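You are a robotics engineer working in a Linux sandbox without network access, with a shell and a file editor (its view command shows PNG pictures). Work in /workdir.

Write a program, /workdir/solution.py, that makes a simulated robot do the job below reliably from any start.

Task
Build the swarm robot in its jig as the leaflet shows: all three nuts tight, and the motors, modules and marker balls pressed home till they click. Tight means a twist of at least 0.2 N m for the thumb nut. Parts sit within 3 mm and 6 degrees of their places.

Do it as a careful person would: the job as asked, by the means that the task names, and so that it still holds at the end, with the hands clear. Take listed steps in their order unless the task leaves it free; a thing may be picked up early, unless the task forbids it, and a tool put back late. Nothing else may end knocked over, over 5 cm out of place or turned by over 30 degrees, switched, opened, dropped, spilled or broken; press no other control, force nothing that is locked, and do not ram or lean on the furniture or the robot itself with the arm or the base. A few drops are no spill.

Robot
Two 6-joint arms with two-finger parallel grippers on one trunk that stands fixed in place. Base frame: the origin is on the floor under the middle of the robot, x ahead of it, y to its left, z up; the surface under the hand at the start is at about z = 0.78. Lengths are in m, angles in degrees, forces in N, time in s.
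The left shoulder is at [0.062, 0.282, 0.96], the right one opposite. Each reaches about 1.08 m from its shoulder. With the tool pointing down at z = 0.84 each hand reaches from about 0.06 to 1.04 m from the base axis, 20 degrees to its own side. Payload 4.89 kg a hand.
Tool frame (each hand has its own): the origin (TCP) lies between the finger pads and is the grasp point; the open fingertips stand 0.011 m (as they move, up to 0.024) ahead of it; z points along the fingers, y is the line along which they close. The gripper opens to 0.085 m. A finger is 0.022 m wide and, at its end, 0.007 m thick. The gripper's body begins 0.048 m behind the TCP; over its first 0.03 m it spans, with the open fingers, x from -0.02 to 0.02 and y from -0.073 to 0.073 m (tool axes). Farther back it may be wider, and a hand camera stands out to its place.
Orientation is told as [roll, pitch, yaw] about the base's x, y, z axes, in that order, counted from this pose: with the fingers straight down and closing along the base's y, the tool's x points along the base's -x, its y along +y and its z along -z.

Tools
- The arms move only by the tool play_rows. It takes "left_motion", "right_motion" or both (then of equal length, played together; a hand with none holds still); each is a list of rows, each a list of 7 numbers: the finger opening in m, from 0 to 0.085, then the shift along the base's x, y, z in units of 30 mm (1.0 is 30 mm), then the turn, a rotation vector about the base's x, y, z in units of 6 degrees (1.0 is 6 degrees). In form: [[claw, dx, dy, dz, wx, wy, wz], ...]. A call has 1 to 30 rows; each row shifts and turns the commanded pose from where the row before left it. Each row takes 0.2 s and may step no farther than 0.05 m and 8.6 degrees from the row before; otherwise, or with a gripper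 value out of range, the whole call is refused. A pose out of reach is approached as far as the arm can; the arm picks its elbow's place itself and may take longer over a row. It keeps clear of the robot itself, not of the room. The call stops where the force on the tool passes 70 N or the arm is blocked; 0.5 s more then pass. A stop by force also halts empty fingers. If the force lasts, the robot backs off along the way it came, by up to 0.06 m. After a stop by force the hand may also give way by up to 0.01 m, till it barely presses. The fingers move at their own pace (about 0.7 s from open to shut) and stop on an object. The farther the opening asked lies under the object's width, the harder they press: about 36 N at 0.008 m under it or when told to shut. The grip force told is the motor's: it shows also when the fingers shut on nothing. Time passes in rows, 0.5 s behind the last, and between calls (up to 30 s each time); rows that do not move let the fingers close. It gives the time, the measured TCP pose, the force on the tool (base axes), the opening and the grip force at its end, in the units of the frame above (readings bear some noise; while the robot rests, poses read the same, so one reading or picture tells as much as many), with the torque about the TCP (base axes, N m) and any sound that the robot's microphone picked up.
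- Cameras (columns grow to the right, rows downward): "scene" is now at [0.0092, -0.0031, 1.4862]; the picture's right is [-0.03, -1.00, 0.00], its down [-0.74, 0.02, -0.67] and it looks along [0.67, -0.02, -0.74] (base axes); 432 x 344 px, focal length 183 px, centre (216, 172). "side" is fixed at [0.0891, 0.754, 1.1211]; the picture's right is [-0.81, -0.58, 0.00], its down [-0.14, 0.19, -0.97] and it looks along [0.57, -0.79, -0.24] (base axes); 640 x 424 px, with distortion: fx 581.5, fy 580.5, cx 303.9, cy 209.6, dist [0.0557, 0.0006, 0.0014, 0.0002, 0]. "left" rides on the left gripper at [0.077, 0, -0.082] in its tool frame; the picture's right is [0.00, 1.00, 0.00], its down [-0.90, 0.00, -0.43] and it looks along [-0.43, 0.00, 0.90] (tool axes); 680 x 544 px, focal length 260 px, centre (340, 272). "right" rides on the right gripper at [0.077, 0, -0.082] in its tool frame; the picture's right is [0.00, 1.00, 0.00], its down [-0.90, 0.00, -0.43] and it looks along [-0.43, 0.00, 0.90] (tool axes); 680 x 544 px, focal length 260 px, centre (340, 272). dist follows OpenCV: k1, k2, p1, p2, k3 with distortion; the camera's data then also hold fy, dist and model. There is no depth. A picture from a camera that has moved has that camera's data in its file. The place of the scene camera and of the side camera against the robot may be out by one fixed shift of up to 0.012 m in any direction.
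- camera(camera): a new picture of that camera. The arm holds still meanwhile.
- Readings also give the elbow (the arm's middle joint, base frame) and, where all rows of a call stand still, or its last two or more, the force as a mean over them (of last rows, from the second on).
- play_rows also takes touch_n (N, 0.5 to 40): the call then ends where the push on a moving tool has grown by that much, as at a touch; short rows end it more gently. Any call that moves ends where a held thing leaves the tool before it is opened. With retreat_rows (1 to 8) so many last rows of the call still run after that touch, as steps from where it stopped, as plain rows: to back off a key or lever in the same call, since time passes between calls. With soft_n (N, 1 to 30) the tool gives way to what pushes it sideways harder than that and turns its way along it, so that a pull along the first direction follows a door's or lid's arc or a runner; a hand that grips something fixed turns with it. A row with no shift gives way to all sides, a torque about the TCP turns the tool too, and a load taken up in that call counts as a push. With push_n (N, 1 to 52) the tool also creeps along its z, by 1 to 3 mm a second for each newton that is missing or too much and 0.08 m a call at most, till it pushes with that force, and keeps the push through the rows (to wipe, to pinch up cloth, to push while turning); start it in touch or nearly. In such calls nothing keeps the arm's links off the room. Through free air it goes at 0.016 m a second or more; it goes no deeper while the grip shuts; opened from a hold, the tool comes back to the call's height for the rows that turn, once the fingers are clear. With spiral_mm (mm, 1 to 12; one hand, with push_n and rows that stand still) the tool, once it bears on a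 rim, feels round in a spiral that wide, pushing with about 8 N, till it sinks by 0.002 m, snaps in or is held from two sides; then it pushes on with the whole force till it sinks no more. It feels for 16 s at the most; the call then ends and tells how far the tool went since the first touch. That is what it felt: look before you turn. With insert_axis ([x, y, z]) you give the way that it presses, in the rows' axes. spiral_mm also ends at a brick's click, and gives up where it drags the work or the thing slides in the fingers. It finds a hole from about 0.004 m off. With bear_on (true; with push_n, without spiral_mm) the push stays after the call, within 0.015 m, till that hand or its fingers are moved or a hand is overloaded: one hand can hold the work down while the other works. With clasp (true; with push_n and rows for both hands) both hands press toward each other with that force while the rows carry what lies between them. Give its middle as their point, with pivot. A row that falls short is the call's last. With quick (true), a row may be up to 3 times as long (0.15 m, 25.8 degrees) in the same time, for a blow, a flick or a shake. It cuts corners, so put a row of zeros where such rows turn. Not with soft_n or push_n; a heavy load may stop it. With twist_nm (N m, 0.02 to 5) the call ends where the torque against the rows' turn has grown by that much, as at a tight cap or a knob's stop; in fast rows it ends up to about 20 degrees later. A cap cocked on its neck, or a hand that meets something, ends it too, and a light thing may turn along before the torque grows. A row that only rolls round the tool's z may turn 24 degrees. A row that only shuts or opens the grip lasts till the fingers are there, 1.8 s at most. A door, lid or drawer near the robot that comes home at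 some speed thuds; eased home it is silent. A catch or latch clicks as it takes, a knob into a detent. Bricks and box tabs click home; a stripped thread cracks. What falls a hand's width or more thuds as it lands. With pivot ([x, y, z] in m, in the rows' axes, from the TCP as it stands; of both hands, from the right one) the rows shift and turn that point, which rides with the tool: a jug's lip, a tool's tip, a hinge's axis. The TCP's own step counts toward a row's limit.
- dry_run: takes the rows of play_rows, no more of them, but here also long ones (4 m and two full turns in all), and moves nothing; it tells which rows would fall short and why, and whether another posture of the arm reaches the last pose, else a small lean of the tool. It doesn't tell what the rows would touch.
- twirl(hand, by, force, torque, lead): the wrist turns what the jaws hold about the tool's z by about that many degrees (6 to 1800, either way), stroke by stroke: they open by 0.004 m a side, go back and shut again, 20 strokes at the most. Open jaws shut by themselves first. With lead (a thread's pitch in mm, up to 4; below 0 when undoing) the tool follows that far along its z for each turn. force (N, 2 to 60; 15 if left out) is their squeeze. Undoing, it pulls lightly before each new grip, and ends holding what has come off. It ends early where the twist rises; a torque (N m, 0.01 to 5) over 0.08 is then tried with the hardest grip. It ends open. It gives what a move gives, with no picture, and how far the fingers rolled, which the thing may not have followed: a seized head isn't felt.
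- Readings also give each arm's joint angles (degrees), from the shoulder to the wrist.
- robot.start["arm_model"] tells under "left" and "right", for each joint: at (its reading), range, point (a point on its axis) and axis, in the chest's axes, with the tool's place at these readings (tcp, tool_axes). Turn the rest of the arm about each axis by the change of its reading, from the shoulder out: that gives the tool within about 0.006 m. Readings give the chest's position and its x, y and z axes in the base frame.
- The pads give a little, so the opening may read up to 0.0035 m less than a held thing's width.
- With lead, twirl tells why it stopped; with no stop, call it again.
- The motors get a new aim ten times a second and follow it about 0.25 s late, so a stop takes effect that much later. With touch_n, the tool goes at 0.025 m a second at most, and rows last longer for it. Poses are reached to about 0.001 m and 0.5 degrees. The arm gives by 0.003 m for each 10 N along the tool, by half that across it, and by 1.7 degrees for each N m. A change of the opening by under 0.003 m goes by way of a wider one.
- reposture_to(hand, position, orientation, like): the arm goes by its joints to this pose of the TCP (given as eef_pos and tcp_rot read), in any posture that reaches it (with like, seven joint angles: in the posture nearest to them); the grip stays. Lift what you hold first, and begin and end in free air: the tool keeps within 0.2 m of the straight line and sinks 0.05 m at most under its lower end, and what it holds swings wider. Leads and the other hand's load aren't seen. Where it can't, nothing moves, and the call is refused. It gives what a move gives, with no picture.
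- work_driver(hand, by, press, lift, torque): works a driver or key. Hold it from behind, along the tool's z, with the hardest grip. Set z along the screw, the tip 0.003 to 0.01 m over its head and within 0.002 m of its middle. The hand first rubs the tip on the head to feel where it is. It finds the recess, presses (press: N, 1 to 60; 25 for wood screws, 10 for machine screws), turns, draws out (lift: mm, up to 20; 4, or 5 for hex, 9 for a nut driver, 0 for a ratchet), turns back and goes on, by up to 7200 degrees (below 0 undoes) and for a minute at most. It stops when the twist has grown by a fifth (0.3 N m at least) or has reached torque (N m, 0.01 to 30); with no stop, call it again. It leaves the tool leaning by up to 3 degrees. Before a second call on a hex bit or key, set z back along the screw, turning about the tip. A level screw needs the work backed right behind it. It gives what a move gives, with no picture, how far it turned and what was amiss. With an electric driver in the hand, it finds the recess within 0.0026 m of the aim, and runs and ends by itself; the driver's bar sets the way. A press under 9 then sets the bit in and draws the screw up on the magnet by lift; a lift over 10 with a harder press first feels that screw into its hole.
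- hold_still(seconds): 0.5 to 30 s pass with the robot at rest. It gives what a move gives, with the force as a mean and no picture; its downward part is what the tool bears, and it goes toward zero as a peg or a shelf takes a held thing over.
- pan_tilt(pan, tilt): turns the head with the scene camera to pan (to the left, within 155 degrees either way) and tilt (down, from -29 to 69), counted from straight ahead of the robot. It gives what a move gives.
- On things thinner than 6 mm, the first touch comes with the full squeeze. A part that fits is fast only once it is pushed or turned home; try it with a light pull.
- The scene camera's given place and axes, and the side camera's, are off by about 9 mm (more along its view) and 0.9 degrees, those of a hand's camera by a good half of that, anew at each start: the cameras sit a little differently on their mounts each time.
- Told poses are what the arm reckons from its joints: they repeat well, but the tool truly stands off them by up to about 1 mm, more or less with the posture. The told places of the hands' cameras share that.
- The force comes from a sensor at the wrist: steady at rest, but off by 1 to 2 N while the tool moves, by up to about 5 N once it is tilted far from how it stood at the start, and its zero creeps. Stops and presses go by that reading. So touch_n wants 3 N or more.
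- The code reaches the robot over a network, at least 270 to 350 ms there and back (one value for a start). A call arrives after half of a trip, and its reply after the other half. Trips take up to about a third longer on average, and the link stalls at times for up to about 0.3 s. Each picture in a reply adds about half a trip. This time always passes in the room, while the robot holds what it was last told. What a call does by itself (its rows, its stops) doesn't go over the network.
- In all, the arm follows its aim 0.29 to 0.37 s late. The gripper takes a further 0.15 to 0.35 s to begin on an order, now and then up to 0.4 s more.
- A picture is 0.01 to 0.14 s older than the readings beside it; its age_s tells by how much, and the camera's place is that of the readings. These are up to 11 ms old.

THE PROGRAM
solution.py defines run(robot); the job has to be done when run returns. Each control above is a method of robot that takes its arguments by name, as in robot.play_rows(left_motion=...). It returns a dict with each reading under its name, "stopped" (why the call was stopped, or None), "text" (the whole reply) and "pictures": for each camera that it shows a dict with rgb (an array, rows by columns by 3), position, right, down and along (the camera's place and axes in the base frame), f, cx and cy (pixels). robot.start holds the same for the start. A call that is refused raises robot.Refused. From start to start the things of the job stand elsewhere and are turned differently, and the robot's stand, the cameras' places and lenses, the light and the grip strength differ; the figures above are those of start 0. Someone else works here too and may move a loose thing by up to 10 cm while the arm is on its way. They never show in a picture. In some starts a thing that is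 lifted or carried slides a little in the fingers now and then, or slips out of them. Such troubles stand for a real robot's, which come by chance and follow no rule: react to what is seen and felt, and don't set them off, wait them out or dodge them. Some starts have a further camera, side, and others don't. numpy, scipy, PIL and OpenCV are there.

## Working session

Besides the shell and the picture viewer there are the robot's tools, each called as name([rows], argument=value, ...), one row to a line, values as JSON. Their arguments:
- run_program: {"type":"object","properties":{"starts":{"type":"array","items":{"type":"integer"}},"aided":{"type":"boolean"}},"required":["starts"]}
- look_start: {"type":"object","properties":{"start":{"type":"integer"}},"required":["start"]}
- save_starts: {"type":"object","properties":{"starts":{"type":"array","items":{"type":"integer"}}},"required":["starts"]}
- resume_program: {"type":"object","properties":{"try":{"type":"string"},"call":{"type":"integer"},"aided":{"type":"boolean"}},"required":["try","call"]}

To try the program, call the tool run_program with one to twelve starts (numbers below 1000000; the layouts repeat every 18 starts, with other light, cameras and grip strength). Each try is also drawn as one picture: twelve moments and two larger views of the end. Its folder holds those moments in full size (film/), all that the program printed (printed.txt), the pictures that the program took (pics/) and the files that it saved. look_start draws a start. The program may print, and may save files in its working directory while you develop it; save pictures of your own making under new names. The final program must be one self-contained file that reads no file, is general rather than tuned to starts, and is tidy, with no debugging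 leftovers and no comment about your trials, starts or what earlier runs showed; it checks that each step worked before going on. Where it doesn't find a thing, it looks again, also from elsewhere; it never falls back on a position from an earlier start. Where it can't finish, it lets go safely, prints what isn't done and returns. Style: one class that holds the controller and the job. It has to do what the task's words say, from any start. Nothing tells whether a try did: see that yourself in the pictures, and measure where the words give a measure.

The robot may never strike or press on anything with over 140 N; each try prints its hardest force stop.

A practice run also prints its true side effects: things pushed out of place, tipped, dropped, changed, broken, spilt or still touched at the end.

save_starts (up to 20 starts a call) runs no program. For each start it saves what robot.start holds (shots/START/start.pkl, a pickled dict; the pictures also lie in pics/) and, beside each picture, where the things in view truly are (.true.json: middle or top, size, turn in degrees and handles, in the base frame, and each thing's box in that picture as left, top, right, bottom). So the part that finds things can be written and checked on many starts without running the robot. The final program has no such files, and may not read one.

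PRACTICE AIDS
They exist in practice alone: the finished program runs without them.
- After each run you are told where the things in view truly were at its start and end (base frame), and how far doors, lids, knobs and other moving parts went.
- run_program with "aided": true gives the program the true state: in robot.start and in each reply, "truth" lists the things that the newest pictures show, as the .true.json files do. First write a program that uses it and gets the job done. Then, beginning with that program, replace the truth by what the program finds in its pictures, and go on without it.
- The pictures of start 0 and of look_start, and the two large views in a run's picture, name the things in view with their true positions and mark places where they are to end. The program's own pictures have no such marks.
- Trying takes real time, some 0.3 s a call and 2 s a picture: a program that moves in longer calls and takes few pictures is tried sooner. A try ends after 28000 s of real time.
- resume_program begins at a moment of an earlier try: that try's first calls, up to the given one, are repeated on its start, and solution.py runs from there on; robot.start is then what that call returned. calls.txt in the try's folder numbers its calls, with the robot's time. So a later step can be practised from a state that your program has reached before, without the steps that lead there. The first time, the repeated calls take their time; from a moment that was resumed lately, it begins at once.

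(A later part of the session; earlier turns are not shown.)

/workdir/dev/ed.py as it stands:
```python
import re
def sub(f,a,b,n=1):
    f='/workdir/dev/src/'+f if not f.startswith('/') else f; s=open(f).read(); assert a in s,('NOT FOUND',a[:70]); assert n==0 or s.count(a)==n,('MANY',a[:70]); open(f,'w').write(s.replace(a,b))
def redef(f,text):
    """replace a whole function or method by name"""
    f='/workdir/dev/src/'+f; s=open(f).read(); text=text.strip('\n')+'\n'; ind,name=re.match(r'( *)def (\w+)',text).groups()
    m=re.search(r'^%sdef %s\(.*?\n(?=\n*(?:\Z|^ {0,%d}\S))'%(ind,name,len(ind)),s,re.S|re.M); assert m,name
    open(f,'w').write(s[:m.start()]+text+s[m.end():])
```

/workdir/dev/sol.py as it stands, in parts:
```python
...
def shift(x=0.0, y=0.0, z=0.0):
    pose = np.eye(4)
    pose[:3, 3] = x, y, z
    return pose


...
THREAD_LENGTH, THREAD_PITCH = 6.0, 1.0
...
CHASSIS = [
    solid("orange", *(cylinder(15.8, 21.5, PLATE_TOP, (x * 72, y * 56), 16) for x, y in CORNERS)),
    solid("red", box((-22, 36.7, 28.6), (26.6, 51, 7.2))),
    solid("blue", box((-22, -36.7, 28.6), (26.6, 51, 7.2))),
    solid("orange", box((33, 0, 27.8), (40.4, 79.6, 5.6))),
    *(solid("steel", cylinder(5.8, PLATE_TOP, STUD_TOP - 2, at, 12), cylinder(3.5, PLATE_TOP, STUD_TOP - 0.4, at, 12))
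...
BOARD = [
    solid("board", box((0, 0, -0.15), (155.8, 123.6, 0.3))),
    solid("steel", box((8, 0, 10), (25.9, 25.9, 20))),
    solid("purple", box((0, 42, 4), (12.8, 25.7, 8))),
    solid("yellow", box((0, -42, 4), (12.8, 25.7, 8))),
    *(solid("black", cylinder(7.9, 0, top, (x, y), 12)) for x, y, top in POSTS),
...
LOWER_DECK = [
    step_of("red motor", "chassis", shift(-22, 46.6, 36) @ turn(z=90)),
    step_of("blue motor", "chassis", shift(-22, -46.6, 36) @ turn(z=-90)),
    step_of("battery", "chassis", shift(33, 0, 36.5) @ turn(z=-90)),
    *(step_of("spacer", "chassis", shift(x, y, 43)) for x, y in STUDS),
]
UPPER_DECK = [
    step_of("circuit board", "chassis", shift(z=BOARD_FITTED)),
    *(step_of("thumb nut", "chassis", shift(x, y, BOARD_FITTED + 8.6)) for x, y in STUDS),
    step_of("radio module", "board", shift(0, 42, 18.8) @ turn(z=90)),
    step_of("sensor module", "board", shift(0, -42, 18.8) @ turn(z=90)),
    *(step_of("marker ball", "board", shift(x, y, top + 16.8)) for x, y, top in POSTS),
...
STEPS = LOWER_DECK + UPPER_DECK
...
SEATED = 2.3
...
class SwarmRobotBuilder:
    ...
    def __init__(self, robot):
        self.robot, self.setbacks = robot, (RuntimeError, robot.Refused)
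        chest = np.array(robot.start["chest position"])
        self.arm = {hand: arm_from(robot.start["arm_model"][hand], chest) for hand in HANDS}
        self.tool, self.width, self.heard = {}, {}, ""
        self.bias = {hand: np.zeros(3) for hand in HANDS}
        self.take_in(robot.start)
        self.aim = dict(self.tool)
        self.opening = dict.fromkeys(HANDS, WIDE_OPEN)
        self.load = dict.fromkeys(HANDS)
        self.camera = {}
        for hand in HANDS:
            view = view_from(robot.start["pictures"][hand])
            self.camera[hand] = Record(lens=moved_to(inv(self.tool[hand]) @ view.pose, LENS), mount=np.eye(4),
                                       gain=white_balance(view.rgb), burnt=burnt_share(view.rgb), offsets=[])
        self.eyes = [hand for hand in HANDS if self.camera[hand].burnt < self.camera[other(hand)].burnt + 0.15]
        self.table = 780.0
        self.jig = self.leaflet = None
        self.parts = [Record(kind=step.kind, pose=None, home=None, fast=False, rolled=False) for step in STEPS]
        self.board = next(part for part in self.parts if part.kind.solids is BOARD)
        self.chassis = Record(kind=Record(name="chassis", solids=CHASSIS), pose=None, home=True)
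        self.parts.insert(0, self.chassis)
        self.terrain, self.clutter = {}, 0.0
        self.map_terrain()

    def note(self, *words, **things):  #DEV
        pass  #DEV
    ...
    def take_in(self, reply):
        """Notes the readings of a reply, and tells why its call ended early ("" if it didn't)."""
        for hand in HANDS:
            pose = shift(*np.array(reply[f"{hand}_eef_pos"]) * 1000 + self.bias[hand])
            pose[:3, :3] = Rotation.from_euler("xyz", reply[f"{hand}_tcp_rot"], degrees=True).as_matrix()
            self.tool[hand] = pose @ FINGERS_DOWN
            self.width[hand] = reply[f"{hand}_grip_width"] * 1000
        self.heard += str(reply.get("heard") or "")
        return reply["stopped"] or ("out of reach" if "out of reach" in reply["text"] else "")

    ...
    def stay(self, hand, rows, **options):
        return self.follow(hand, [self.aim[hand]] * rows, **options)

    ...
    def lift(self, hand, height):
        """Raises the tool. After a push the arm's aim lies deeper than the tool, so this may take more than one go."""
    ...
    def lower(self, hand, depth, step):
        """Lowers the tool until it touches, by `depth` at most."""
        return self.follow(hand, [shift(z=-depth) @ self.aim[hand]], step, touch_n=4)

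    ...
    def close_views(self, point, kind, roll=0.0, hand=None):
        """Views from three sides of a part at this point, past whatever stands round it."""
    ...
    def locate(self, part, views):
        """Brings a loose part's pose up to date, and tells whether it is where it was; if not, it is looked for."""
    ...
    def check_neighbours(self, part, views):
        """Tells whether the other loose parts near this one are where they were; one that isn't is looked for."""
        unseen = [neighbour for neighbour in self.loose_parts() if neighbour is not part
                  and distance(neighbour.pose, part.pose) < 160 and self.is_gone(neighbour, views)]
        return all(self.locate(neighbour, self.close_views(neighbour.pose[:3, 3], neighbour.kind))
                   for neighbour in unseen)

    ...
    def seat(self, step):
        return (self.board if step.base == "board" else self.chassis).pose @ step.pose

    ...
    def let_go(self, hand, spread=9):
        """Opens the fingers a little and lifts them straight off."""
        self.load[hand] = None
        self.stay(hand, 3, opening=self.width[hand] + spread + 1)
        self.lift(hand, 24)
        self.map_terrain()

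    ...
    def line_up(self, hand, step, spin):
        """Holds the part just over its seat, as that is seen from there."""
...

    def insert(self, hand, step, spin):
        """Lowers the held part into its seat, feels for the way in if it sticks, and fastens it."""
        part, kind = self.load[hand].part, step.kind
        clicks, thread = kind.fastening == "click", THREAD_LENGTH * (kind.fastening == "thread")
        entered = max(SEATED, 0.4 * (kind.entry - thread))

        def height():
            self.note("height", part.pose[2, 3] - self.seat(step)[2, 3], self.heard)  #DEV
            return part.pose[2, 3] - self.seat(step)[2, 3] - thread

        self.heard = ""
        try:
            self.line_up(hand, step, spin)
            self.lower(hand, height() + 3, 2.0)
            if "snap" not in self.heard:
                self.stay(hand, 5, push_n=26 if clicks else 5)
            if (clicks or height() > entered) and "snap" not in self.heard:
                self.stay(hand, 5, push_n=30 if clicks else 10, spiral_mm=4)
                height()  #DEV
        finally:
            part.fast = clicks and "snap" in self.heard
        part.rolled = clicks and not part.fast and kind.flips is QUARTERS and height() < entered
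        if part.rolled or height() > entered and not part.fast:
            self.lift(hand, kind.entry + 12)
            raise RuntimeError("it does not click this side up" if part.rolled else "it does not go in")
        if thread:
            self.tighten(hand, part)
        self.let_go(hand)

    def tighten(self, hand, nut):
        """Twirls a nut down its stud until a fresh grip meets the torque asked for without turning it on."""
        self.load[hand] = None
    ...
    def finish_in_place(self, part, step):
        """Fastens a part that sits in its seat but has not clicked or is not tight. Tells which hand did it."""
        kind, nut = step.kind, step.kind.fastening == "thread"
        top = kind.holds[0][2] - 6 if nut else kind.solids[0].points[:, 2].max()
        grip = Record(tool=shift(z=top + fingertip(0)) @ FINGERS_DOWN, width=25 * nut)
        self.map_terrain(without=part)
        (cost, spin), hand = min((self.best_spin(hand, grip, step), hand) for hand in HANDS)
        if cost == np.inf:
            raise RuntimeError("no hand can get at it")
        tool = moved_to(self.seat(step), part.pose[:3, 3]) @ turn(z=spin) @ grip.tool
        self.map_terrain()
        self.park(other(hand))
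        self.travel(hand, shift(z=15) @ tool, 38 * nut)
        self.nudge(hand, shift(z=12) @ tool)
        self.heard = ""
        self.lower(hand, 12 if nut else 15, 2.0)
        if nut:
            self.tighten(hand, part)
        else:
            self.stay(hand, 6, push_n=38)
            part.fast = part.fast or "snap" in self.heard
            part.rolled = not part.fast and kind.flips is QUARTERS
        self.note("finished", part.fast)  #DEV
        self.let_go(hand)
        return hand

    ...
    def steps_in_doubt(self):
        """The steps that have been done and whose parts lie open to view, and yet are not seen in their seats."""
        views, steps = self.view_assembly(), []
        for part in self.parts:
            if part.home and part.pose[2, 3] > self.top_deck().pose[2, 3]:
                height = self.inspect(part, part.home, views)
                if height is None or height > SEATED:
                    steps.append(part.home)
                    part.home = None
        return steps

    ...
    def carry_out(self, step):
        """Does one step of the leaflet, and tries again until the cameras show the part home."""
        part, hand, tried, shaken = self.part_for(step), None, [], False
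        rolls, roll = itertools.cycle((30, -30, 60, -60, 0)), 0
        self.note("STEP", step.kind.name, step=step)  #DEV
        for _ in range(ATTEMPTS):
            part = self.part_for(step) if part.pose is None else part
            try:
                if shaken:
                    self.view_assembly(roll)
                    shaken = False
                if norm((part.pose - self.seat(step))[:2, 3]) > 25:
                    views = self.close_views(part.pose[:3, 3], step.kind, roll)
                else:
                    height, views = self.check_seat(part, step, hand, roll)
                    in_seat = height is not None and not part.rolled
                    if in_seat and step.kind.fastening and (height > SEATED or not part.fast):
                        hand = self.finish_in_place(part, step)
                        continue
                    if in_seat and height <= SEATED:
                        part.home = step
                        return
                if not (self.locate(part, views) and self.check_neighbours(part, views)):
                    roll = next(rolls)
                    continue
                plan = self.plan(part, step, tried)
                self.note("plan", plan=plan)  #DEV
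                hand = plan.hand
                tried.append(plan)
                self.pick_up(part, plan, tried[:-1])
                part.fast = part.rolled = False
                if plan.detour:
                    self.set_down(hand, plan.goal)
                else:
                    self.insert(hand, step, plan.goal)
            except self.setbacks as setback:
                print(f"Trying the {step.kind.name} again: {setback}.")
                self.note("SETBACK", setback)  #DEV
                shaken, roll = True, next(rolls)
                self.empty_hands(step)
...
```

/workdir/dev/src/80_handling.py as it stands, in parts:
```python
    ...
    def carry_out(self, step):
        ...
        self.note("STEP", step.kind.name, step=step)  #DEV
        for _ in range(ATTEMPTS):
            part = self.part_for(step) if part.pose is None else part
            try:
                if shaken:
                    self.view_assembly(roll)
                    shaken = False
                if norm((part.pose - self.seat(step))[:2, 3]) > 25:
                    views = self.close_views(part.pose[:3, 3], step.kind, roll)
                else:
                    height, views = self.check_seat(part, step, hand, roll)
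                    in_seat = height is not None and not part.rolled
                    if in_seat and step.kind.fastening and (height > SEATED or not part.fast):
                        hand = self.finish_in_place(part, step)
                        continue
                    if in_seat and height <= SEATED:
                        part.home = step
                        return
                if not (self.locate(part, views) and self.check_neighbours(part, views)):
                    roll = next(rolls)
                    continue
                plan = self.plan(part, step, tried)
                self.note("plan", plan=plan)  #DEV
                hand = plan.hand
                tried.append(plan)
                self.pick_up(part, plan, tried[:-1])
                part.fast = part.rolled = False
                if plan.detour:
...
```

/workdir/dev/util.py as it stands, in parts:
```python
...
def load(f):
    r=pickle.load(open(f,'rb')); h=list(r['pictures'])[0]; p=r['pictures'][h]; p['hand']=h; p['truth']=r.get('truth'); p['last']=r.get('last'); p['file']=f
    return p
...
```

```bash
cd /workdir && cp -r dev/src dev/good/src_037
python3 - <<'E'
import sys; sys.path.insert(0,'/workdir/dev')
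from ed import *
redef('80_handling.py','''
    def insert(self, hand, step, spin):
        """Lowers the held part into its seat, feels for the way in if it sticks, and fastens it.

        A part that seems to sink below its seat has slid up between the fingers.
        """
        part, kind = self.load[hand].part, step.kind
        clicks, thread = kind.fastening == "click", THREAD_LENGTH * (kind.fastening == "thread")
        entered = max(SEATED, 0.4 * (kind.entry - thread))

        def height():
            self.note("height", part.pose[2, 3] - self.seat(step)[2, 3], self.heard)  #DEV
            return part.pose[2, 3] - self.seat(step)[2, 3] - thread

        self.line_up(hand, step, spin)
        self.lower(hand, height() + 3, 2.0)
        if "snap" not in self.heard:
            self.stay(hand, 5, push_n=26 if clicks else 5)
        if "snap" not in self.heard and height() > (-SEATED if clicks else entered):
            self.stay(hand, 5, push_n=15 if clicks else 10, spiral_mm=4)
            height()  #DEV
        part.fast = clicks and "snap" in self.heard
        if height() > entered and not part.fast:
            self.lift(hand, kind.entry + 12)
            raise RuntimeError("it does not go in")
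        if thread:
            self.tighten(hand, part)
        else:
            part.pose = shift(z=max(0, -height())) @ part.pose
        self.let_go(hand)
''')
sub('80_handling.py','''        self.heard = ""
        self.lower(hand, 12 if nut else 15, 2.0)''','''        self.lower(hand, 12 if nut else 15, 2.0)''')
sub('80_handling.py','''            part.fast = part.fast or "snap" in self.heard
''','''            part.fast, part.jarred = part.fast or "snap" in self.heard, False
''')
sub('80_handling.py','''        """Fastens a part that sits in its seat but has not clicked or is not tight. Tells which hand did it."""''','''        """Fastens a part that sits in its seat but has not clicked or is not tight. Tells which hand did it.

        A motor looks the same with any side up but clicks with only one; if it doesn't now, it has to be rolled over.
        """''')
sub('80_handling.py','''        """The steps that have been done and whose parts lie open to view, and yet are not seen in their seats."""''','''        """The finished steps whose parts lie open to view, and are not seen in their seats or may have popped out."""''')
sub('80_handling.py','''if height is None or height > SEATED:
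                    steps''','''if height is None or height > SEATED or part.jarred:
                    steps''')
sub('80_handling.py','''        rolls, roll = itertools.cycle((30, -30, 60, -60, 0)), 0
''','''        rolls, roll, self.heard = itertools.cycle((30, -30, 60, -60, 0)), 0, ""
''')
sub('80_handling.py','''(height > SEATED or not part.fast):''','''(height > SEATED or part.jarred or not part.fast):''')
sub('80_handling.py','''                part.fast = part.rolled = False
''','''                part.fast = part.rolled = part.jarred = False
                self.heard = ""
''')
sub('60_motion.py','''        self.heard += str(reply.get("heard") or "")
''','''        sounds = str(reply.get("heard") or "")
        self.heard += sounds
        if "pop" in sounds:
            for part in self.parts:
                part.jarred = part.kind.fastening == "click"
''')
sub('60_motion.py','''        self.parts = [Record(kind=step.kind, pose=None, home=None, fast=False, rolled=False) for step in STEPS]
        self.board = next(part for part in self.parts if part.kind.solids is BOARD)
        self.chassis = Record(kind=Record(name="chassis", solids=CHASSIS), pose=None, home=True)
        self.parts.insert(0, self.chassis)
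''','')
sub('60_motion.py','''        chest = np.array(robot.start["chest position"])
''','''        self.parts = [Record(kind=step.kind, pose=None, home=None, fast=False, rolled=False, jarred=False)
                      for step in STEPS]
        self.board = next(part for part in self.parts if part.kind.solids is BOARD)
        self.chassis = Record(kind=Record(name="chassis", solids=CHASSIS, fastening=None), pose=None, home=True)
        self.parts.insert(0, self.chassis)
        chest = np.array(robot.start["chest position"])
''')
E
cat > dev/motors.py <<'E'

del LOWER_DECK[2:]; del UPPER_DECK[:]
E
dev/build.sh dev/logw.py dev/motors.py; grep -n "STEPS\b" dev/sol.py | head
```

```text
264:STEPS = LOWER_DECK + UPPER_DECK
704:                      for step in STEPS]
1622:            undone = [step.kind.name for step in STEPS if all(part.home is not step for part in self.parts)]
```

run_program(starts=[0,5,18,23,36,41,1026,1035], aided=true)

```text
start 0: the program ran to its end; ended at 765 s after 383 calls; force stops 0; side effects: none; picture: runs/050_start0/film.png
truly, at the start (base frame, m): battery pack middle [0.685, 0.324, 0.8], turned -166.0 degrees; spacer middle [0.833, 0.124, 0.787], turned -90.0 degrees; spacer middle [0.788, 0.052, 0.807], turned -62.0 degrees; spacer middle [0.802, 0.261, 0.807], turned -138.0 degrees; circuit board middle [0.68, -0.205, 0.82], turned -90.0 degrees; gear motor middle [0.541, 0.307, 0.801], turned -165.0 degrees; gear motor middle [0.565, -0.392, 0.806], turned 110.0 degrees; thumb nut middle [0.526, 0.108, 0.787], turned -78.0 degrees; thumb nut middle [0.52, -0.046, 0.787], turned -125.0 degrees; thumb nut middle [0.646, 0.418, 0.787], turned 120.0 degrees; radio module middle [0.54, 0.178, 0.794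], turned 73.0 degrees; sensor module middle [0.779, -0.438, 0.794], turned -168.0 degrees; marker ball middle [0.642, -0.357, 0.802], turned 110.0 degrees; marker ball middle [0.666, -0.434, 0.789], turned 175.0 degrees; marker ball middle [0.789, -0.095, 0.802], turned 114.0 degrees; robot chassis middle [0.68, -0.02, 0.823], turned -90.0 degrees
truly, at the end (base frame, m): battery pack middle [0.685, 0.324, 0.8], turned -166.0 degrees; spacer middle [0.833, 0.124, 0.787], turned -90.0 degrees; spacer middle [0.788, 0.052, 0.807], turned -62.0 degrees; spacer middle [0.802, 0.261, 0.807], turned -138.0 degrees; circuit board middle [0.68, -0.205, 0.82], turned -90.0 degrees; gear motor middle [0.658, 0.027, 0.816], turned -90.0 degrees; gear motor middle [0.658, -0.067, 0.816], turned -90.0 degrees; thumb nut middle [0.526, 0.108, 0.787], turned -78.0 degrees; thumb nut middle [0.52, -0.046, 0.787], turned -125.0 degrees; thumb nut middle [0.646, 0.418, 0.787], turned 120.0 degrees; radio module middle [0.54, 0.178, 0.794], turned 74.0 degrees; sensor module middle [0.779, -0.438, 0.794], turned -168.0 degrees; marker ball middle [0.642, -0.357, 0.802], turned 110.0 degrees; marker ball middle [0.666, -0.434, 0.789], turned 175.0 degrees; marker ball middle [0.789, -0.095, 0.802], turned 114.0 degrees
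The swarm robot is built.

start 5: the program ran to its end; ended at 547 s after 282 calls; force stops 0; side effects: none; picture: runs/050_start5/film.png
truly, at the start (base frame, m): battery pack middle [0.639, 0.506, 0.796], turned 61.0 degrees; spacer middle [0.852, 0.165, 0.807], turned -130.0 degrees; spacer middle [0.857, 0.061, 0.807], turned 142.0 degrees; spacer middle [0.617, 0.103, 0.807], turned -88.0 degrees; circuit board middle [0.73, -0.105, 0.82], turned -90.0 degrees; gear motor middle [0.669, 0.376, 0.805], turned 6.0 degrees; gear motor middle [0.838, -0.334, 0.801], turned 119.0 degrees; thumb nut middle [0.578, 0.326, 0.787], turned -59.0 degrees; thumb nut middle [0.591, 0.276, 0.789], turned -169.0 degrees; thumb nut middle [0.73, 0.425, 0.796], turned 47.0 degrees; radio module middle [0.72, 0.511, 0.794], turned -177.0 degrees; sensor module middle [0.58, -0.333, 0.794], turned 81.0 degrees; marker ball middle [0.584, 0.02, 0.793], turned 86.0 degrees; marker ball middle [0.586, -0.04, 0.789], turned -74.0 degrees; marker ball middle [0.632, -0.376, 0.793], turned -55.0 degrees; robot chassis middle [0.73, 0.08, 0.823], turned -90.0 degrees
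truly, at the end (base frame, m): battery pack middle [0.639, 0.506, 0.796], turned 60.0 degrees; spacer middle [0.852, 0.165, 0.807], turned -130.0 degrees; spacer middle [0.857, 0.061, 0.807], turned 142.0 degrees; spacer middle [0.616, 0.103, 0.807], turned -88.0 degrees; circuit board middle [0.73, -0.105, 0.82], turned -90.0 degrees; gear motor middle [0.708, 0.126, 0.816], turned -90.0 degrees; gear motor middle [0.708, 0.032, 0.816], turned -90.0 degrees; thumb nut middle [0.578, 0.326, 0.787], turned -59.0 degrees; thumb nut middle [0.59, 0.276, 0.789], turned -168.0 degrees; thumb nut middle [0.73, 0.425, 0.796], turned 47.0 degrees; radio module middle [0.72, 0.511, 0.794], turned -177.0 degrees; sensor module middle [0.58, -0.333, 0.794], turned 81.0 degrees; marker ball middle [0.584, 0.02, 0.793], turned 86.0 degrees; marker ball middle [0.585, -0.04, 0.789], turned -75.0 degrees; marker ball middle [0.632, -0.376, 0.793], turned -55.0 degrees
The swarm robot is built.

start 18: the program ran to its end; ended at 459 s after 233 calls; force stops 0; side effects: none; picture: runs/050_start18/film.png
truly, at the start (base frame, m): battery pack middle [0.685, 0.324, 0.8], turned -166.0 degrees; spacer middle [0.833, 0.124, 0.787], turned -90.0 degrees; spacer middle [0.788, 0.052, 0.807], turned -62.0 degrees; spacer middle [0.802, 0.261, 0.807], turned -138.0 degrees; circuit board middle [0.68, -0.205, 0.82], turned -90.0 degrees; gear motor middle [0.541, 0.307, 0.801], turned -165.0 degrees; gear motor middle [0.565, -0.392, 0.806], turned 110.0 degrees; thumb nut middle [0.526, 0.108, 0.787], turned -78.0 degrees; thumb nut middle [0.52, -0.046, 0.787], turned -125.0 degrees; thumb nut middle [0.646, 0.418, 0.787], turned 120.0 degrees; radio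 module middle [0.54, 0.178, 0.794], turned 73.0 degrees; sensor module middle [0.779, -0.438, 0.794], turned -168.0 degrees; marker ball middle [0.642, -0.357, 0.802], turned 110.0 degrees; marker ball middle [0.666, -0.434, 0.789], turned 175.0 degrees; marker ball middle [0.789, -0.095, 0.802], turned 114.0 degrees; robot chassis middle [0.68, -0.02, 0.823], turned -90.0 degrees
truly, at the end (base frame, m): battery pack middle [0.685, 0.324, 0.8], turned -166.0 degrees; spacer middle [0.833, 0.124, 0.787], turned -90.0 degrees; spacer middle [0.788, 0.052, 0.807], turned -62.0 degrees; spacer middle [0.802, 0.261, 0.807], turned -138.0 degrees; circuit board middle [0.68, -0.205, 0.82], turned -90.0 degrees; gear motor middle [0.658, 0.028, 0.816], turned -90.0 degrees; gear motor middle [0.658, -0.066, 0.816], turned -90.0 degrees; thumb nut middle [0.526, 0.108, 0.787], turned -78.0 degrees; thumb nut middle [0.52, -0.046, 0.787], turned -125.0 degrees; thumb nut middle [0.646, 0.418, 0.787], turned 120.0 degrees; radio module middle [0.54, 0.178, 0.794], turned 73.0 degrees; sensor module middle [0.779, -0.438, 0.794], turned -168.0 degrees; marker ball middle [0.642, -0.357, 0.802], turned 110.0 degrees; marker ball middle [0.666, -0.434, 0.789], turned 175.0 degrees; marker ball middle [0.789, -0.095, 0.802], turned 114.0 degrees
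The swarm robot is built.

start 23: the program ran to its end; ended at 481 s after 237 calls; force stops 0; side effects: none; picture: runs/050_start23/film.png
truly, at the start (base frame, m): battery pack middle [0.639, 0.506, 0.796], turned 61.0 degrees; spacer middle [0.852, 0.165, 0.807], turned -130.0 degrees; spacer middle [0.857, 0.061, 0.807], turned 142.0 degrees; spacer middle [0.617, 0.103, 0.807], turned -88.0 degrees; circuit board middle [0.73, -0.105, 0.82], turned -90.0 degrees; gear motor middle [0.669, 0.377, 0.805], turned 6.0 degrees; gear motor middle [0.838, -0.333, 0.801], turned 119.0 degrees; thumb nut middle [0.578, 0.326, 0.787], turned -59.0 degrees; thumb nut middle [0.591, 0.276, 0.789], turned -169.0 degrees; thumb nut middle [0.73, 0.425, 0.796], turned 47.0 degrees; radio module middle [0.72, 0.511, 0.794], turned -177.0 degrees; sensor module middle [0.58, -0.333, 0.794], turned 81.0 degrees; marker ball middle [0.584, 0.02, 0.793], turned 86.0 degrees; marker ball middle [0.586, -0.04, 0.789], turned -74.0 degrees; marker ball middle [0.632, -0.375, 0.793], turned -55.0 degrees; robot chassis middle [0.73, 0.08, 0.823], turned -90.0 degrees
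truly, at the end (base frame, m): battery pack middle [0.639, 0.506, 0.796], turned 61.0 degrees; spacer middle [0.852, 0.165, 0.807], turned -130.0 degrees; spacer middle [0.857, 0.061, 0.807], turned 142.0 degrees; spacer middle [0.617, 0.103, 0.807], turned -88.0 degrees; circuit board middle [0.73, -0.105, 0.82], turned -90.0 degrees; gear motor middle [0.708, 0.127, 0.816], turned -90.0 degrees; gear motor middle [0.708, 0.033, 0.816], turned -90.0 degrees; thumb nut middle [0.578, 0.326, 0.787], turned -59.0 degrees; thumb nut middle [0.591, 0.276, 0.789], turned -168.0 degrees; thumb nut middle [0.73, 0.425, 0.796], turned 47.0 degrees; radio module middle [0.72, 0.511, 0.794], turned -177.0 degrees; sensor module middle [0.58, -0.333, 0.794], turned 81.0 degrees; marker ball middle [0.584, 0.02, 0.793], turned 86.0 degrees; marker ball middle [0.586, -0.04, 0.789], turned -75.0 degrees; marker ball middle [0.632, -0.375, 0.793], turned -55.0 degrees
The swarm robot is built.

start 36: the program ran to its end; ended at 489 s after 251 calls; force stops 0; side effects: none; picture: runs/050_start36/film.png
truly, at the start (base frame, m): battery pack middle [0.685, 0.324, 0.8], turned -166.0 degrees; spacer middle [0.833, 0.124, 0.787], turned -90.0 degrees; spacer middle [0.788, 0.052, 0.807], turned -62.0 degrees; spacer middle [0.802, 0.261, 0.807], turned -138.0 degrees; circuit board middle [0.68, -0.205, 0.82], turned -90.0 degrees; gear motor middle [0.541, 0.307, 0.801], turned -165.0 degrees; gear motor middle [0.565, -0.392, 0.806], turned 110.0 degrees; thumb nut middle [0.526, 0.108, 0.787], turned -78.0 degrees; thumb nut middle [0.52, -0.046, 0.787], turned -125.0 degrees; thumb nut middle [0.646, 0.418, 0.787], turned 120.0 degrees; radio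 module middle [0.54, 0.178, 0.794], turned 73.0 degrees; sensor module middle [0.779, -0.438, 0.794], turned -168.0 degrees; marker ball middle [0.642, -0.357, 0.802], turned 110.0 degrees; marker ball middle [0.666, -0.434, 0.789], turned 175.0 degrees; marker ball middle [0.789, -0.095, 0.802], turned 114.0 degrees; robot chassis middle [0.68, -0.02, 0.823], turned -90.0 degrees
truly, at the end (base frame, m): battery pack middle [0.685, 0.325, 0.8], turned -166.0 degrees; spacer middle [0.833, 0.124, 0.787], turned -90.0 degrees; spacer middle [0.788, 0.053, 0.807], turned -62.0 degrees; spacer middle [0.802, 0.262, 0.807], turned -138.0 degrees; circuit board middle [0.68, -0.204, 0.82], turned -90.0 degrees; gear motor middle [0.659, 0.029, 0.816], turned -91.0 degrees; gear motor middle [0.658, -0.065, 0.816], turned -91.0 degrees; thumb nut middle [0.526, 0.108, 0.787], turned -78.0 degrees; thumb nut middle [0.52, -0.046, 0.787], turned -125.0 degrees; thumb nut middle [0.646, 0.418, 0.787], turned 120.0 degrees; radio module middle [0.54, 0.178, 0.794], turned 74.0 degrees; sensor module middle [0.779, -0.438, 0.794], turned -168.0 degrees; marker ball middle [0.642, -0.356, 0.802], turned 110.0 degrees; marker ball middle [0.666, -0.434, 0.789], turned 175.0 degrees; marker ball middle [0.789, -0.094, 0.802], turned 114.0 degrees
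Trying the blue motor again: it is no longer where it was.
The swarm robot is built.

start 41: the program ran to its end; ended at 505 s after 256 calls; force stops 0; side effects: none; picture: runs/050_start41/film.png
truly, at the start (base frame, m): battery pack middle [0.639, 0.506, 0.796], turned 61.0 degrees; spacer middle [0.852, 0.165, 0.807], turned -130.0 degrees; spacer middle [0.857, 0.061, 0.807], turned 142.0 degrees; spacer middle [0.617, 0.103, 0.807], turned -88.0 degrees; circuit board middle [0.73, -0.105, 0.82], turned -90.0 degrees; gear motor middle [0.669, 0.376, 0.805], turned 6.0 degrees; gear motor middle [0.838, -0.334, 0.801], turned 119.0 degrees; thumb nut middle [0.578, 0.326, 0.787], turned -59.0 degrees; thumb nut middle [0.591, 0.276, 0.789], turned -169.0 degrees; thumb nut middle [0.73, 0.425, 0.796], turned 47.0 degrees; radio module middle [0.72, 0.511, 0.794], turned -177.0 degrees; sensor module middle [0.58, -0.333, 0.794], turned 81.0 degrees; marker ball middle [0.584, 0.02, 0.793], turned 86.0 degrees; marker ball middle [0.586, -0.04, 0.789], turned -74.0 degrees; marker ball middle [0.632, -0.376, 0.793], turned -55.0 degrees; robot chassis middle [0.73, 0.08, 0.823], turned -90.0 degrees
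truly, at the end (base frame, m): battery pack middle [0.639, 0.506, 0.796], turned 61.0 degrees; spacer middle [0.852, 0.165, 0.807], turned -130.0 degrees; spacer middle [0.857, 0.061, 0.807], turned 142.0 degrees; spacer middle [0.617, 0.103, 0.807], turned -88.0 degrees; circuit board middle [0.73, -0.105, 0.82], turned -90.0 degrees; gear motor middle [0.708, 0.127, 0.816], turned -90.0 degrees; gear motor middle [0.708, 0.033, 0.816], turned -90.0 degrees; thumb nut middle [0.578, 0.326, 0.787], turned -59.0 degrees; thumb nut middle [0.591, 0.276, 0.789], turned -168.0 degrees; thumb nut middle [0.73, 0.425, 0.796], turned 47.0 degrees; radio module middle [0.72, 0.511, 0.794], turned -177.0 degrees; sensor module middle [0.58, -0.333, 0.794], turned 81.0 degrees; marker ball middle [0.584, 0.02, 0.793], turned 86.0 degrees; marker ball middle [0.585, -0.04, 0.789], turned -75.0 degrees; marker ball middle [0.632, -0.376, 0.793], turned -55.0 degrees
Trying the red motor again: it slipped out of the fingers.
The swarm robot is built.

start 1026: the program ran to its end; ended at 767 s after 405 calls; force stops 0; side effects: none; picture: runs/050_start1026/film.png
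truly, at the start (base frame, m): battery pack middle [0.685, 0.324, 0.8], turned -166.0 degrees; spacer middle [0.833, 0.124, 0.787], turned -90.0 degrees; spacer middle [0.788, 0.052, 0.807], turned -62.0 degrees; spacer middle [0.802, 0.261, 0.807], turned -138.0 degrees; circuit board middle [0.68, -0.205, 0.82], turned -90.0 degrees; gear motor middle [0.541, 0.307, 0.801], turned -165.0 degrees; gear motor middle [0.565, -0.392, 0.806], turned 110.0 degrees; thumb nut middle [0.526, 0.108, 0.787], turned -78.0 degrees; thumb nut middle [0.52, -0.046, 0.787], turned -125.0 degrees; thumb nut middle [0.646, 0.418, 0.787], turned 120.0 degrees; radio module middle [0.54, 0.178, 0.794], turned 73.0 degrees; sensor module middle [0.779, -0.438, 0.794], turned -168.0 degrees; marker ball middle [0.642, -0.357, 0.802], turned 110.0 degrees; marker ball middle [0.666, -0.434, 0.789], turned 175.0 degrees; marker ball middle [0.789, -0.095, 0.802], turned 114.0 degrees; robot chassis middle [0.68, -0.02, 0.823], turned -90.0 degrees
truly, at the end (base frame, m): battery pack middle [0.685, 0.324, 0.8], turned -166.0 degrees; spacer middle [0.833, 0.124, 0.787], turned -90.0 degrees; spacer middle [0.788, 0.052, 0.807], turned -62.0 degrees; spacer middle [0.802, 0.261, 0.807], turned -138.0 degrees; circuit board middle [0.68, -0.205, 0.82], turned -90.0 degrees; gear motor middle [0.658, 0.027, 0.816], turned -90.0 degrees; gear motor middle [0.657, -0.066, 0.816], turned -90.0 degrees; thumb nut middle [0.526, 0.108, 0.787], turned -78.0 degrees; thumb nut middle [0.52, -0.046, 0.787], turned -125.0 degrees; thumb nut middle [0.646, 0.418, 0.787], turned 120.0 degrees; radio module middle [0.54, 0.178, 0.794], turned 73.0 degrees; sensor module middle [0.779, -0.438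, 0.794], turned -168.0 degrees; marker ball middle [0.642, -0.357, 0.802], turned 110.0 degrees; marker ball middle [0.666, -0.434, 0.789], turned 175.0 degrees; marker ball middle [0.789, -0.095, 0.802], turned 114.0 degrees
Stopping: no blue motor was found. Not done: blue motor, battery, spacer, spacer, spacer, circuit board, thumb nut, thumb nut, thumb nut, radio module, sensor module, marker ball, marker ball, marker ball.

start 1035: the program ran to its end; ended at 326 s after 173 calls; force stops 0; side effects: none; picture: runs/050_start1035/film.png
truly, at the start (base frame, m): battery pack middle [0.653, 0.353, 0.8], turned 36.0 degrees; spacer middle [0.471, 0.187, 0.798], turned -101.0 degrees; spacer middle [0.581, 0.09, 0.807], turned -30.0 degrees; spacer middle [0.648, 0.442, 0.798], turned -162.0 degrees; circuit board middle [0.63, -0.205, 0.82], turned -90.0 degrees; gear motor middle [0.727, 0.14, 0.805], turned 109.0 degrees; gear motor middle [0.521, -0.4, 0.801], turned -81.0 degrees; thumb nut middle [0.488, 0.33, 0.789], turned 154.0 degrees; thumb nut middle [0.663, 0.097, 0.796], turned -43.0 degrees; thumb nut middle [0.491, 0.232, 0.791], turned 99.0 degrees; radio module middle [0.486, 0.059, 0.794], turned 69.0 degrees; sensor module middle [0.697, -0.445, 0.794], turned -10.0 degrees; marker ball middle [0.475, -0.178, 0.793], turned 94.0 degrees; marker ball middle [0.461, -0.408, 0.793], turned -38.0 degrees; marker ball middle [0.716, -0.304, 0.802], turned -141.0 degrees; robot chassis middle [0.63, -0.02, 0.823], turned -90.0 degrees
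truly, at the end (base frame, m): battery pack middle [0.653, 0.353, 0.8], turned 36.0 degrees; spacer middle [0.471, 0.187, 0.798], turned -101.0 degrees; spacer middle [0.581, 0.09, 0.807], turned -30.0 degrees; spacer middle [0.648, 0.442, 0.798], turned -162.0 degrees; circuit board middle [0.63, -0.205, 0.82], turned -90.0 degrees; gear motor middle [0.609, 0.028, 0.816], turned -89.0 degrees; gear motor middle [0.609, -0.066, 0.816], turned -90.0 degrees; thumb nut middle [0.488, 0.33, 0.789], turned 154.0 degrees; thumb nut middle [0.663, 0.097, 0.796], turned -43.0 degrees; thumb nut middle [0.491, 0.233, 0.791], turned 98.0 degrees; radio module middle [0.486, 0.059, 0.794], turned 69.0 degrees; sensor module middle [0.697, -0.445, 0.794], turned -10.0 degrees; marker ball middle [0.475, -0.178, 0.793], turned 94.0 degrees; marker ball middle [0.461, -0.408, 0.793], turned -38.0 degrees; marker ball middle [0.716, -0.304, 0.802], turned -140.0 degrees
The swarm robot is built.
```

```bash
cd /workdir; for s in 1026 0; do echo == $s; sed -n '/STEP/,$p' runs/050_start$s/log.txt | grep -v "refit\|lined up\|in hand\|neighbour" | cut -c1-170 | head -64; done; grep -h "locate" runs/050_*/log.txt | grep "at (-2[0-9]" | cut -c1-140
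```

```text
== 1026
100 STEP red motor t=195 cpu=39
106 locate 0.51 red motor at (-138.5 327.3 20.3) err (0.0 -0.1 -1.8) tilt 22/21
106 plan left cost 5.74 2.34 lean 22 roll 14 spread 16 0
109 last look 0.44 (0.8 0.1 0.0) err (0.8 0.0 -1.8) tilt 22/21
112 gripped 19.80 (0.3 -0.2 0.0)
118 height 11.35 
120 height -0.44 snap
120 height -0.44 snap
130 inspect [0.56 0.29] (-0.0 -0.1 0.1) 0.09 err (-0.4 -0.1 -1.5) tilt 0/0
130 STEP blue motor t=250 cpu=42
137 locate 0.58 blue motor at (-114.9 -371.8 25.1) err (-0.5 0.2 -2.0) tilt 13/94
137 plan right cost 5.76 3.18 lean 13 roll -51 spread 16 0
140 last look 0.53 (0.1 0.1 -0.0) err (-0.3 0.3 -2.1) tilt 13/94
143 gripped 19.80 (0.2 0.2 -0.1)
148 AIM OFF (2.4 0.3 -1.9)
149 height 10.58 
151 height -0.22 
152 height -0.01 
152 height -0.01 
152 height -0.01 
161 inspect [0.52 0.18] (-0.4 0.6 0.2) 0.11 err (-0.2 -0.1 -1.6) tilt 0/90
167 finished False
176 inspect [0.52 0.25] (-0.8 0.2 0.2) 0.25 err (-0.5 -0.9 -1.1) tilt 0/90
176 locate 0.36 blue motor at (-23.0 -45.8 36.6) err (-0.7 -0.8 -0.8) tilt 1/90
183 doubtful blue motor 0.35 0.36
315 AIM OFF (-0.3 2.9 -1.7)
384 AIM OFF (1.8 2.4 -0.5)
405 END t=766 real=764 cpu=138 mem=222
== 0
102 STEP red motor t=203 cpu=38
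108 locate 0.47 red motor at (-138.5 327.4 20.4) err (0.5 -0.4 -1.3) tilt 21/21
108 plan left cost 7.24 3.86 lean 21 roll 12 spread 16 0
111 last look 0.41 (0.3 0.1 0.0) err (0.8 -0.3 -1.3) tilt 21/21
114 gripped 20.00 (0.2 0.3 -0.1)
120 height 10.50 
121 height 0.01 snap
121 height 0.01 snap
130 inspect [0.54 0.30] (-0.2 0.0 0.1) 0.11 err (-0.3 -0.3 -0.9) tilt 0/0
130 STEP blue motor t=254 cpu=41
137 locate 0.61 blue motor at (-115.2 -371.7 25.4) err (0.1 -0.0 -1.4) tilt 13/94
137 plan right cost 5.91 3.33 lean 13 roll -51 spread 16 0
140 last look 0.54 (-0.4 0.1 -0.0) err (-0.3 0.1 -1.4) tilt 13/94
143 gripped 20.00 (0.2 -0.2 0.2)
149 height 11.16 
151 height 0.96 
152 height 1.87 
152 height 1.87 
152 height 1.87 
162 inspect [0.54 0.20] (-0.5 0.3 0.2) 0.20 err (-0.1 -0.6 -0.7) tilt 0/90
168 finished False
178 inspect [0.51 0.23] (-0.8 0.0 0.1) 0.24 err (0.4 -0.5 -0.7) tilt 0/90
178 locate 0.34 blue motor at (-22.8 -46.2 36.5) err (0.2 -0.6 -0.5) tilt 2/90
185 doubtful blue motor 0.34 0.38
185 stock 0.38 blue motor at (-22.6 -46.4 36.2) err (0.4 -0.7 -0.8) tilt 2/90
192 inspect [0.54 0.25] (-0.6 0.1 0.1) 0.26 err (0.4 -0.6 -1.0) tilt 0/90
192 locate 0.36 blue motor at (-22.6 -46.1 36.0) err (0.4 -0.5 -0.9) tilt 1/90
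318 doubtful blue motor 0.41 0.39
318 stock 0.39 blue motor at (-22.5 -46.5 36.3) err (0.5 -0.9 -0.7) tilt 2/90
325 inspect [0.53 0.26] (-0.7 0.3 0.3) 0.13 err (0.4 -0.4 -0.9) tilt 0/90
325 locate 0.39 blue motor at (-22.5 -46.0 36.3) err (0.6 -0.4 -0.7) tilt 1/90
325 plan right cost 210.87 155.97 lean 44 roll -9 spread 16 DETOUR (-60.0 144.0 25.2)
329 AIM OFF (-2.4 1.9 0.5)
329 last look 0.45 (-0.4 -0.2 -0.0) err (0.2 -0.6 -0.7) tilt 1/90
332 gripped 9.90 (0.1 -0.2 0.2)
337 set down (1.1 0.3 0.8)
347 locate 0.49 blue motor at (-59.9 143.8 25.2) err (0.2 -0.6 -0.6) tilt 91/12
347 plan left cost 4.52 1.64 lean 13 roll -48 spread 16 0
350 last look 0.36 (0.4 -0.0 0.0) err (0.6 -0.6 -0.6) tilt 13/12
353 gripped 20.00 (0.4 0.8 0.4)
359 height 10.88 
360 height -0.11 snap
360 height -0.11 snap
369 inspect [0.54 0.28] (-0.2 0.1 0.3) 0.14 err (0.3 -0.7 -0.8) tilt 0/0
376 inspect [0.59 0.38] (-0.0 -0.1 0.3) 0.22 err (0.5 -0.4 -0.7) tilt 0/0
376 inspect [0.54 0.34] (-0.2 0.1 0.5) 0.10 err (-0.0 -0.6 -0.5) tilt 0/0
382 inspect [0.59 0.37] (0.1 -0.1 0.2) 0.21 err (0.5 -0.6 -0.6) tilt 0/0
382 inspect [0.54 0.33] (-0.2 0.0 0.4) 0.29 err (0.1 -0.8 -0.4) tilt 0/0
383 END t=764 real=720 cpu=93 mem=216
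178 locate 0.34 blue motor at (-22.8 -46.2 36.5) err (0.2 -0.6 -0.5) tilt 2/90
192 locate 0.36 blue motor at (-22.6 -46.1 36.0) err (0.4 -0.5 -0.9) tilt 1/90
325 locate 0.39 blue motor at (-22.5 -46.0 36.3) err (0.6 -0.4 -0.7) tilt 1/90
176 locate 0.36 blue motor at (-23.0 -45.8 36.6) err (-0.7 -0.8 -0.8) tilt 1/90
176 locate 0.38 blue motor at (-23.2 -46.3 36.1) err (-0.8 0.1 -1.3) tilt 2/90
152 locate 0.39 red motor at (-21.8 46.9 36.2) err (0.2 1.9 -0.7) tilt 2/90
177 locate 0.41 blue motor at (-22.5 -44.9 36.2) err (0.5 0.5 -1.1) tilt 1/90
194 locate 0.40 blue motor at (-22.8 -44.7 36.0) err (0.3 0.7 -1.3) tilt 1/90
145 locate 0.41 red motor at (-22.0 47.2 35.6) err (0.8 -0.5 -1.1) tilt 1/90
191 locate 0.65 red motor at (-27.3 116.9 24.9) err (0.9 -1.1 -0.6) tilt 12/12
145 locate 0.41 red motor at (-23.7 46.3 35.9) err (-0.0 1.0 -1.2) tilt 2/90
```

```bash
cd /workdir && python3 - <<'E'
import sys; sys.path.insert(0,'/workdir/dev')
from ed import *
sub('80_handling.py','''                    views = self.close_views(part.pose[:3, 3], step.kind, roll)
                else:''','''                    height, views = None, self.close_views(part.pose[:3, 3], step.kind, roll)
                else:''')
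sub('80_handling.py','''                if not (self.locate(part, views) and self.check_neighbours(part, views)):
''','''                located = part.rolled and height is not None or self.locate(part, views)
                if not (located and self.check_neighbours(part, views)):
''')
E
cat dev/bumps.py; python3 dev/bumps.py 050 | cut -c1-200; for s in 5 18 23 36 41 1035; do echo == $s; sed -n '/STEP/,$p' runs/050_start$s/log.txt | grep "plan\|finished\|SETB\|set down\|last look\|height" | uniq | cut -c1-110 | tr '\n' '|'; echo; done
```

```text
import sys,re,glob,numpy as np
for f in sorted(glob.glob(f'/workdir/runs/{sys.argv[1]}*/moves.txt')):
    out=[]
    for l in open(f):
        if 'play_rows' in l and 'push_n' not in l:
            F=eval(re.search(r'F (\[.*?\])',l).group(1))
            if np.linalg.norm(F)>5.5: out.append(l.split()[0]+str(F).replace(' ',''))
    if out: print(f.split('/')[-2],*out[:8])
050_start23 161[-2.0,5.3,-3.0] 162[-1.9,5.1,-3.1] 163[-2.3,6.4,-2.0] 164[-2.2,6.0,-3.0] 165[-2.1,5.9,-3.4] 166[-2.1,6.3,-3.1]
== 5
105 plan left cost 3.66 0.96 lean 12 roll -2 spread 16 0|109 last look 0.57 (-0.5 -0.2 -0.0) err (-0.4 1.1 -0.5) tilt 12/90|118 height 10.84 |120 height -1.36 |121 height -1.00 |136 finished False|145 plan left cost 201.35 153.26 lean 43 roll 12 spread 16 DETOUR (-60.0 132.0 25.2)|148 last look 0.39 (1.0 -0.3 0.0) err (0.9 0.7 -1.2) tilt 2/90|156 set down (0.4 1.0 1.2)|165 plan left cost 4.20 1.33 lean 12 roll -20 spread 16 0|168 last look 0.72 (-0.5 0.2 -0.0) err (-0.4 0.9 -0.4) tilt 12/12|177 height 10.25 |178 height 0.45 snap|246 plan right cost 7.84 2.80 lean 21 roll -49 spread 16 0|249 last look 0.59 (-0.5 -0.2 0.0) err (-0.1 0.4 -1.0) tilt 21/21|258 height 11.26 |259 height 0.47 snap|
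== 18
107 plan left cost 6.30 2.91 lean 21 roll 14 spread 16 0|110 last look 0.34 (0.7 -0.0 0.0) err (0.4 0.6 -2.2) tilt 21/21|119 height 11.06 |120 height -0.44 snap|136 plan right cost 5.44 2.86 lean 13 roll -51 spread 16 0|139 last look 0.56 (-0.1 0.1 -0.0) err (-0.5 0.3 -1.8) tilt 13/94|148 height 10.79 |150 height -0.11 |151 height 0.30 |166 finished False|176 plan right cost 218.06 154.52 lean 46 roll -9 spread 16 DETOUR (-60.0 144.0 25.2)|180 last look 0.27 (-0.5 0.0 -0.0) err (-1.3 0.1 -1.3) tilt 2/90|188 set down (1.0 1.4 0.7)|198 plan left cost 3.99 1.14 lean 12 roll -47 spread 16 0|201 last look 0.44 (0.1 -0.6 0.0) err (-0.3 -0.4 -1.1) tilt 12/12|210 height 11.55 |211 height 0.04 snap|
== 23
113 plan left cost 3.66 0.96 lean 12 roll -2 spread 16 0|116 last look 0.64 (-0.6 0.3 -0.0) err (0.1 1.4 -0.7) tilt 12/90|125 height 11.96 |127 height 0.06 |128 height 0.17 |143 finished False|152 plan left cost 201.45 153.36 lean 43 roll 11 spread 16 DETOUR (-60.0 132.0 25.2)|155 last look 0.41 (1.2 -0.2 0.0) err (1.3 1.6 -0.7) tilt 2/90|163 set down (2.0 -1.7 -0.0)|172 plan left cost 4.63 1.72 lean 12 roll -22 spread 16 0|175 last look 0.67 (-0.0 0.3 -0.0) err (0.3 2.4 -0.5) tilt 12/12|184 height 11.48 |185 height 0.37 snap|201 plan right cost 7.14 2.20 lean 21 roll -49 spread 16 0|204 last look 0.56 (-0.1 0.1 -0.0) err (-0.1 1.0 -1.1) tilt 21/21|213 height 10.89 |214 height 0.59 snap|
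== 36
108 plan left cost 6.36 2.97 lean 21 roll 13 spread 16 0|111 last look 0.52 (0.5 0.0 0.0) err (0.9 0.3 -1.3) tilt 21/21|120 height 10.47 |121 height -0.22 snap|137 plan right cost 5.79 3.22 lean 13 roll -51 spread 16 0|140 last look 0.59 (-0.2 0.2 -0.0) err (0.3 0.6 -1.9) tilt 13/94|149 height 11.89 |151 height -0.02 |152 height 0.33 |168 finished False|177 plan right cost 215.42 153.79 lean 44 roll -10 spread 16 DETOUR (-60.0 144.0 25.2)|181 last look 0.13 (-0.2 -0.0 0.0) err (0.3 0.5 -1.1) tilt 1/90|181 SETBACK it is no longer where it was|194 plan right cost 256.10 155.94 lean 44 roll -10 spread 16 DETOUR (-60.0 144.0 25.2)|197 last look 0.10 (-0.4 -0.3 -0.0) err (-0.1 0.4 -1.3) tilt 1/90|205 set down (-0.2 -0.7 2.0)|215 plan left cost 4.07 1.19 lean 12 roll -48 spread 16 0|218 last look 0.41 (-0.2 -0.2 -0.0) err (0.7 0.1 -0.7) tilt 12/12|227 height 11.24 |228 height 0.45 snap|
== 41
105 plan left cost 3.66 0.96 lean 12 roll -2 spread 16 0|108 last look 0.64 (-0.0 -0.2 -0.0) err (0.7 -0.4 -0.4) tilt 12/90|117 height 10.89 |119 height -0.21 |120 height 0.01 |135 finished False|145 plan left cost 202.33 154.25 lean 46 roll 11 spread 16 DETOUR (-60.0 132.0 25.2)|148 last look 0.42 (0.9 0.1 0.0) err (1.7 -0.5 -1.0) tilt 1/90|156 set down (0.6 1.3 0.0)|165 plan left cost 4.15 1.26 lean 12 roll -22 spread 16 0|168 last look 0.70 (0.1 -0.0 -0.0) err (-0.1 -0.8 -0.5) tilt 12/12|173 SETBACK it slipped out of the fingers|191 plan left cost 4.04 0.96 lean 12 roll -23 spread 16 0|194 last look 0.71 (-0.2 -0.3 -0.0) err (0.7 -1.3 -0.6) tilt 12/12|203 height 10.62 |204 height 0.52 snap|220 plan right cost 6.93 2.12 lean 21 roll -49 spread 16 0|223 last look 0.55 (-0.2 0.2 -0.0) err (-0.8 -0.2 -1.2) tilt 21/21|232 height 10.74 |233 height 0.05 snap|
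== 1035
106 plan left cost 5.29 0.96 lean 12 roll -62 spread 16 0|109 last look 0.53 (-0.1 -0.1 0.0) err (-0.6 0.4 -0.6) tilt 12/12|118 height 11.14 |120 height 0.25 snap|137 plan right cost 4.87 1.04 lean 3 roll -68 spread 16 0|140 last look 0.64 (-1.4 -0.8 0.0) err (-1.2 -1.8 -1.9) tilt 3/3|149 height 11.93 |151 height 0.11 snap|
```

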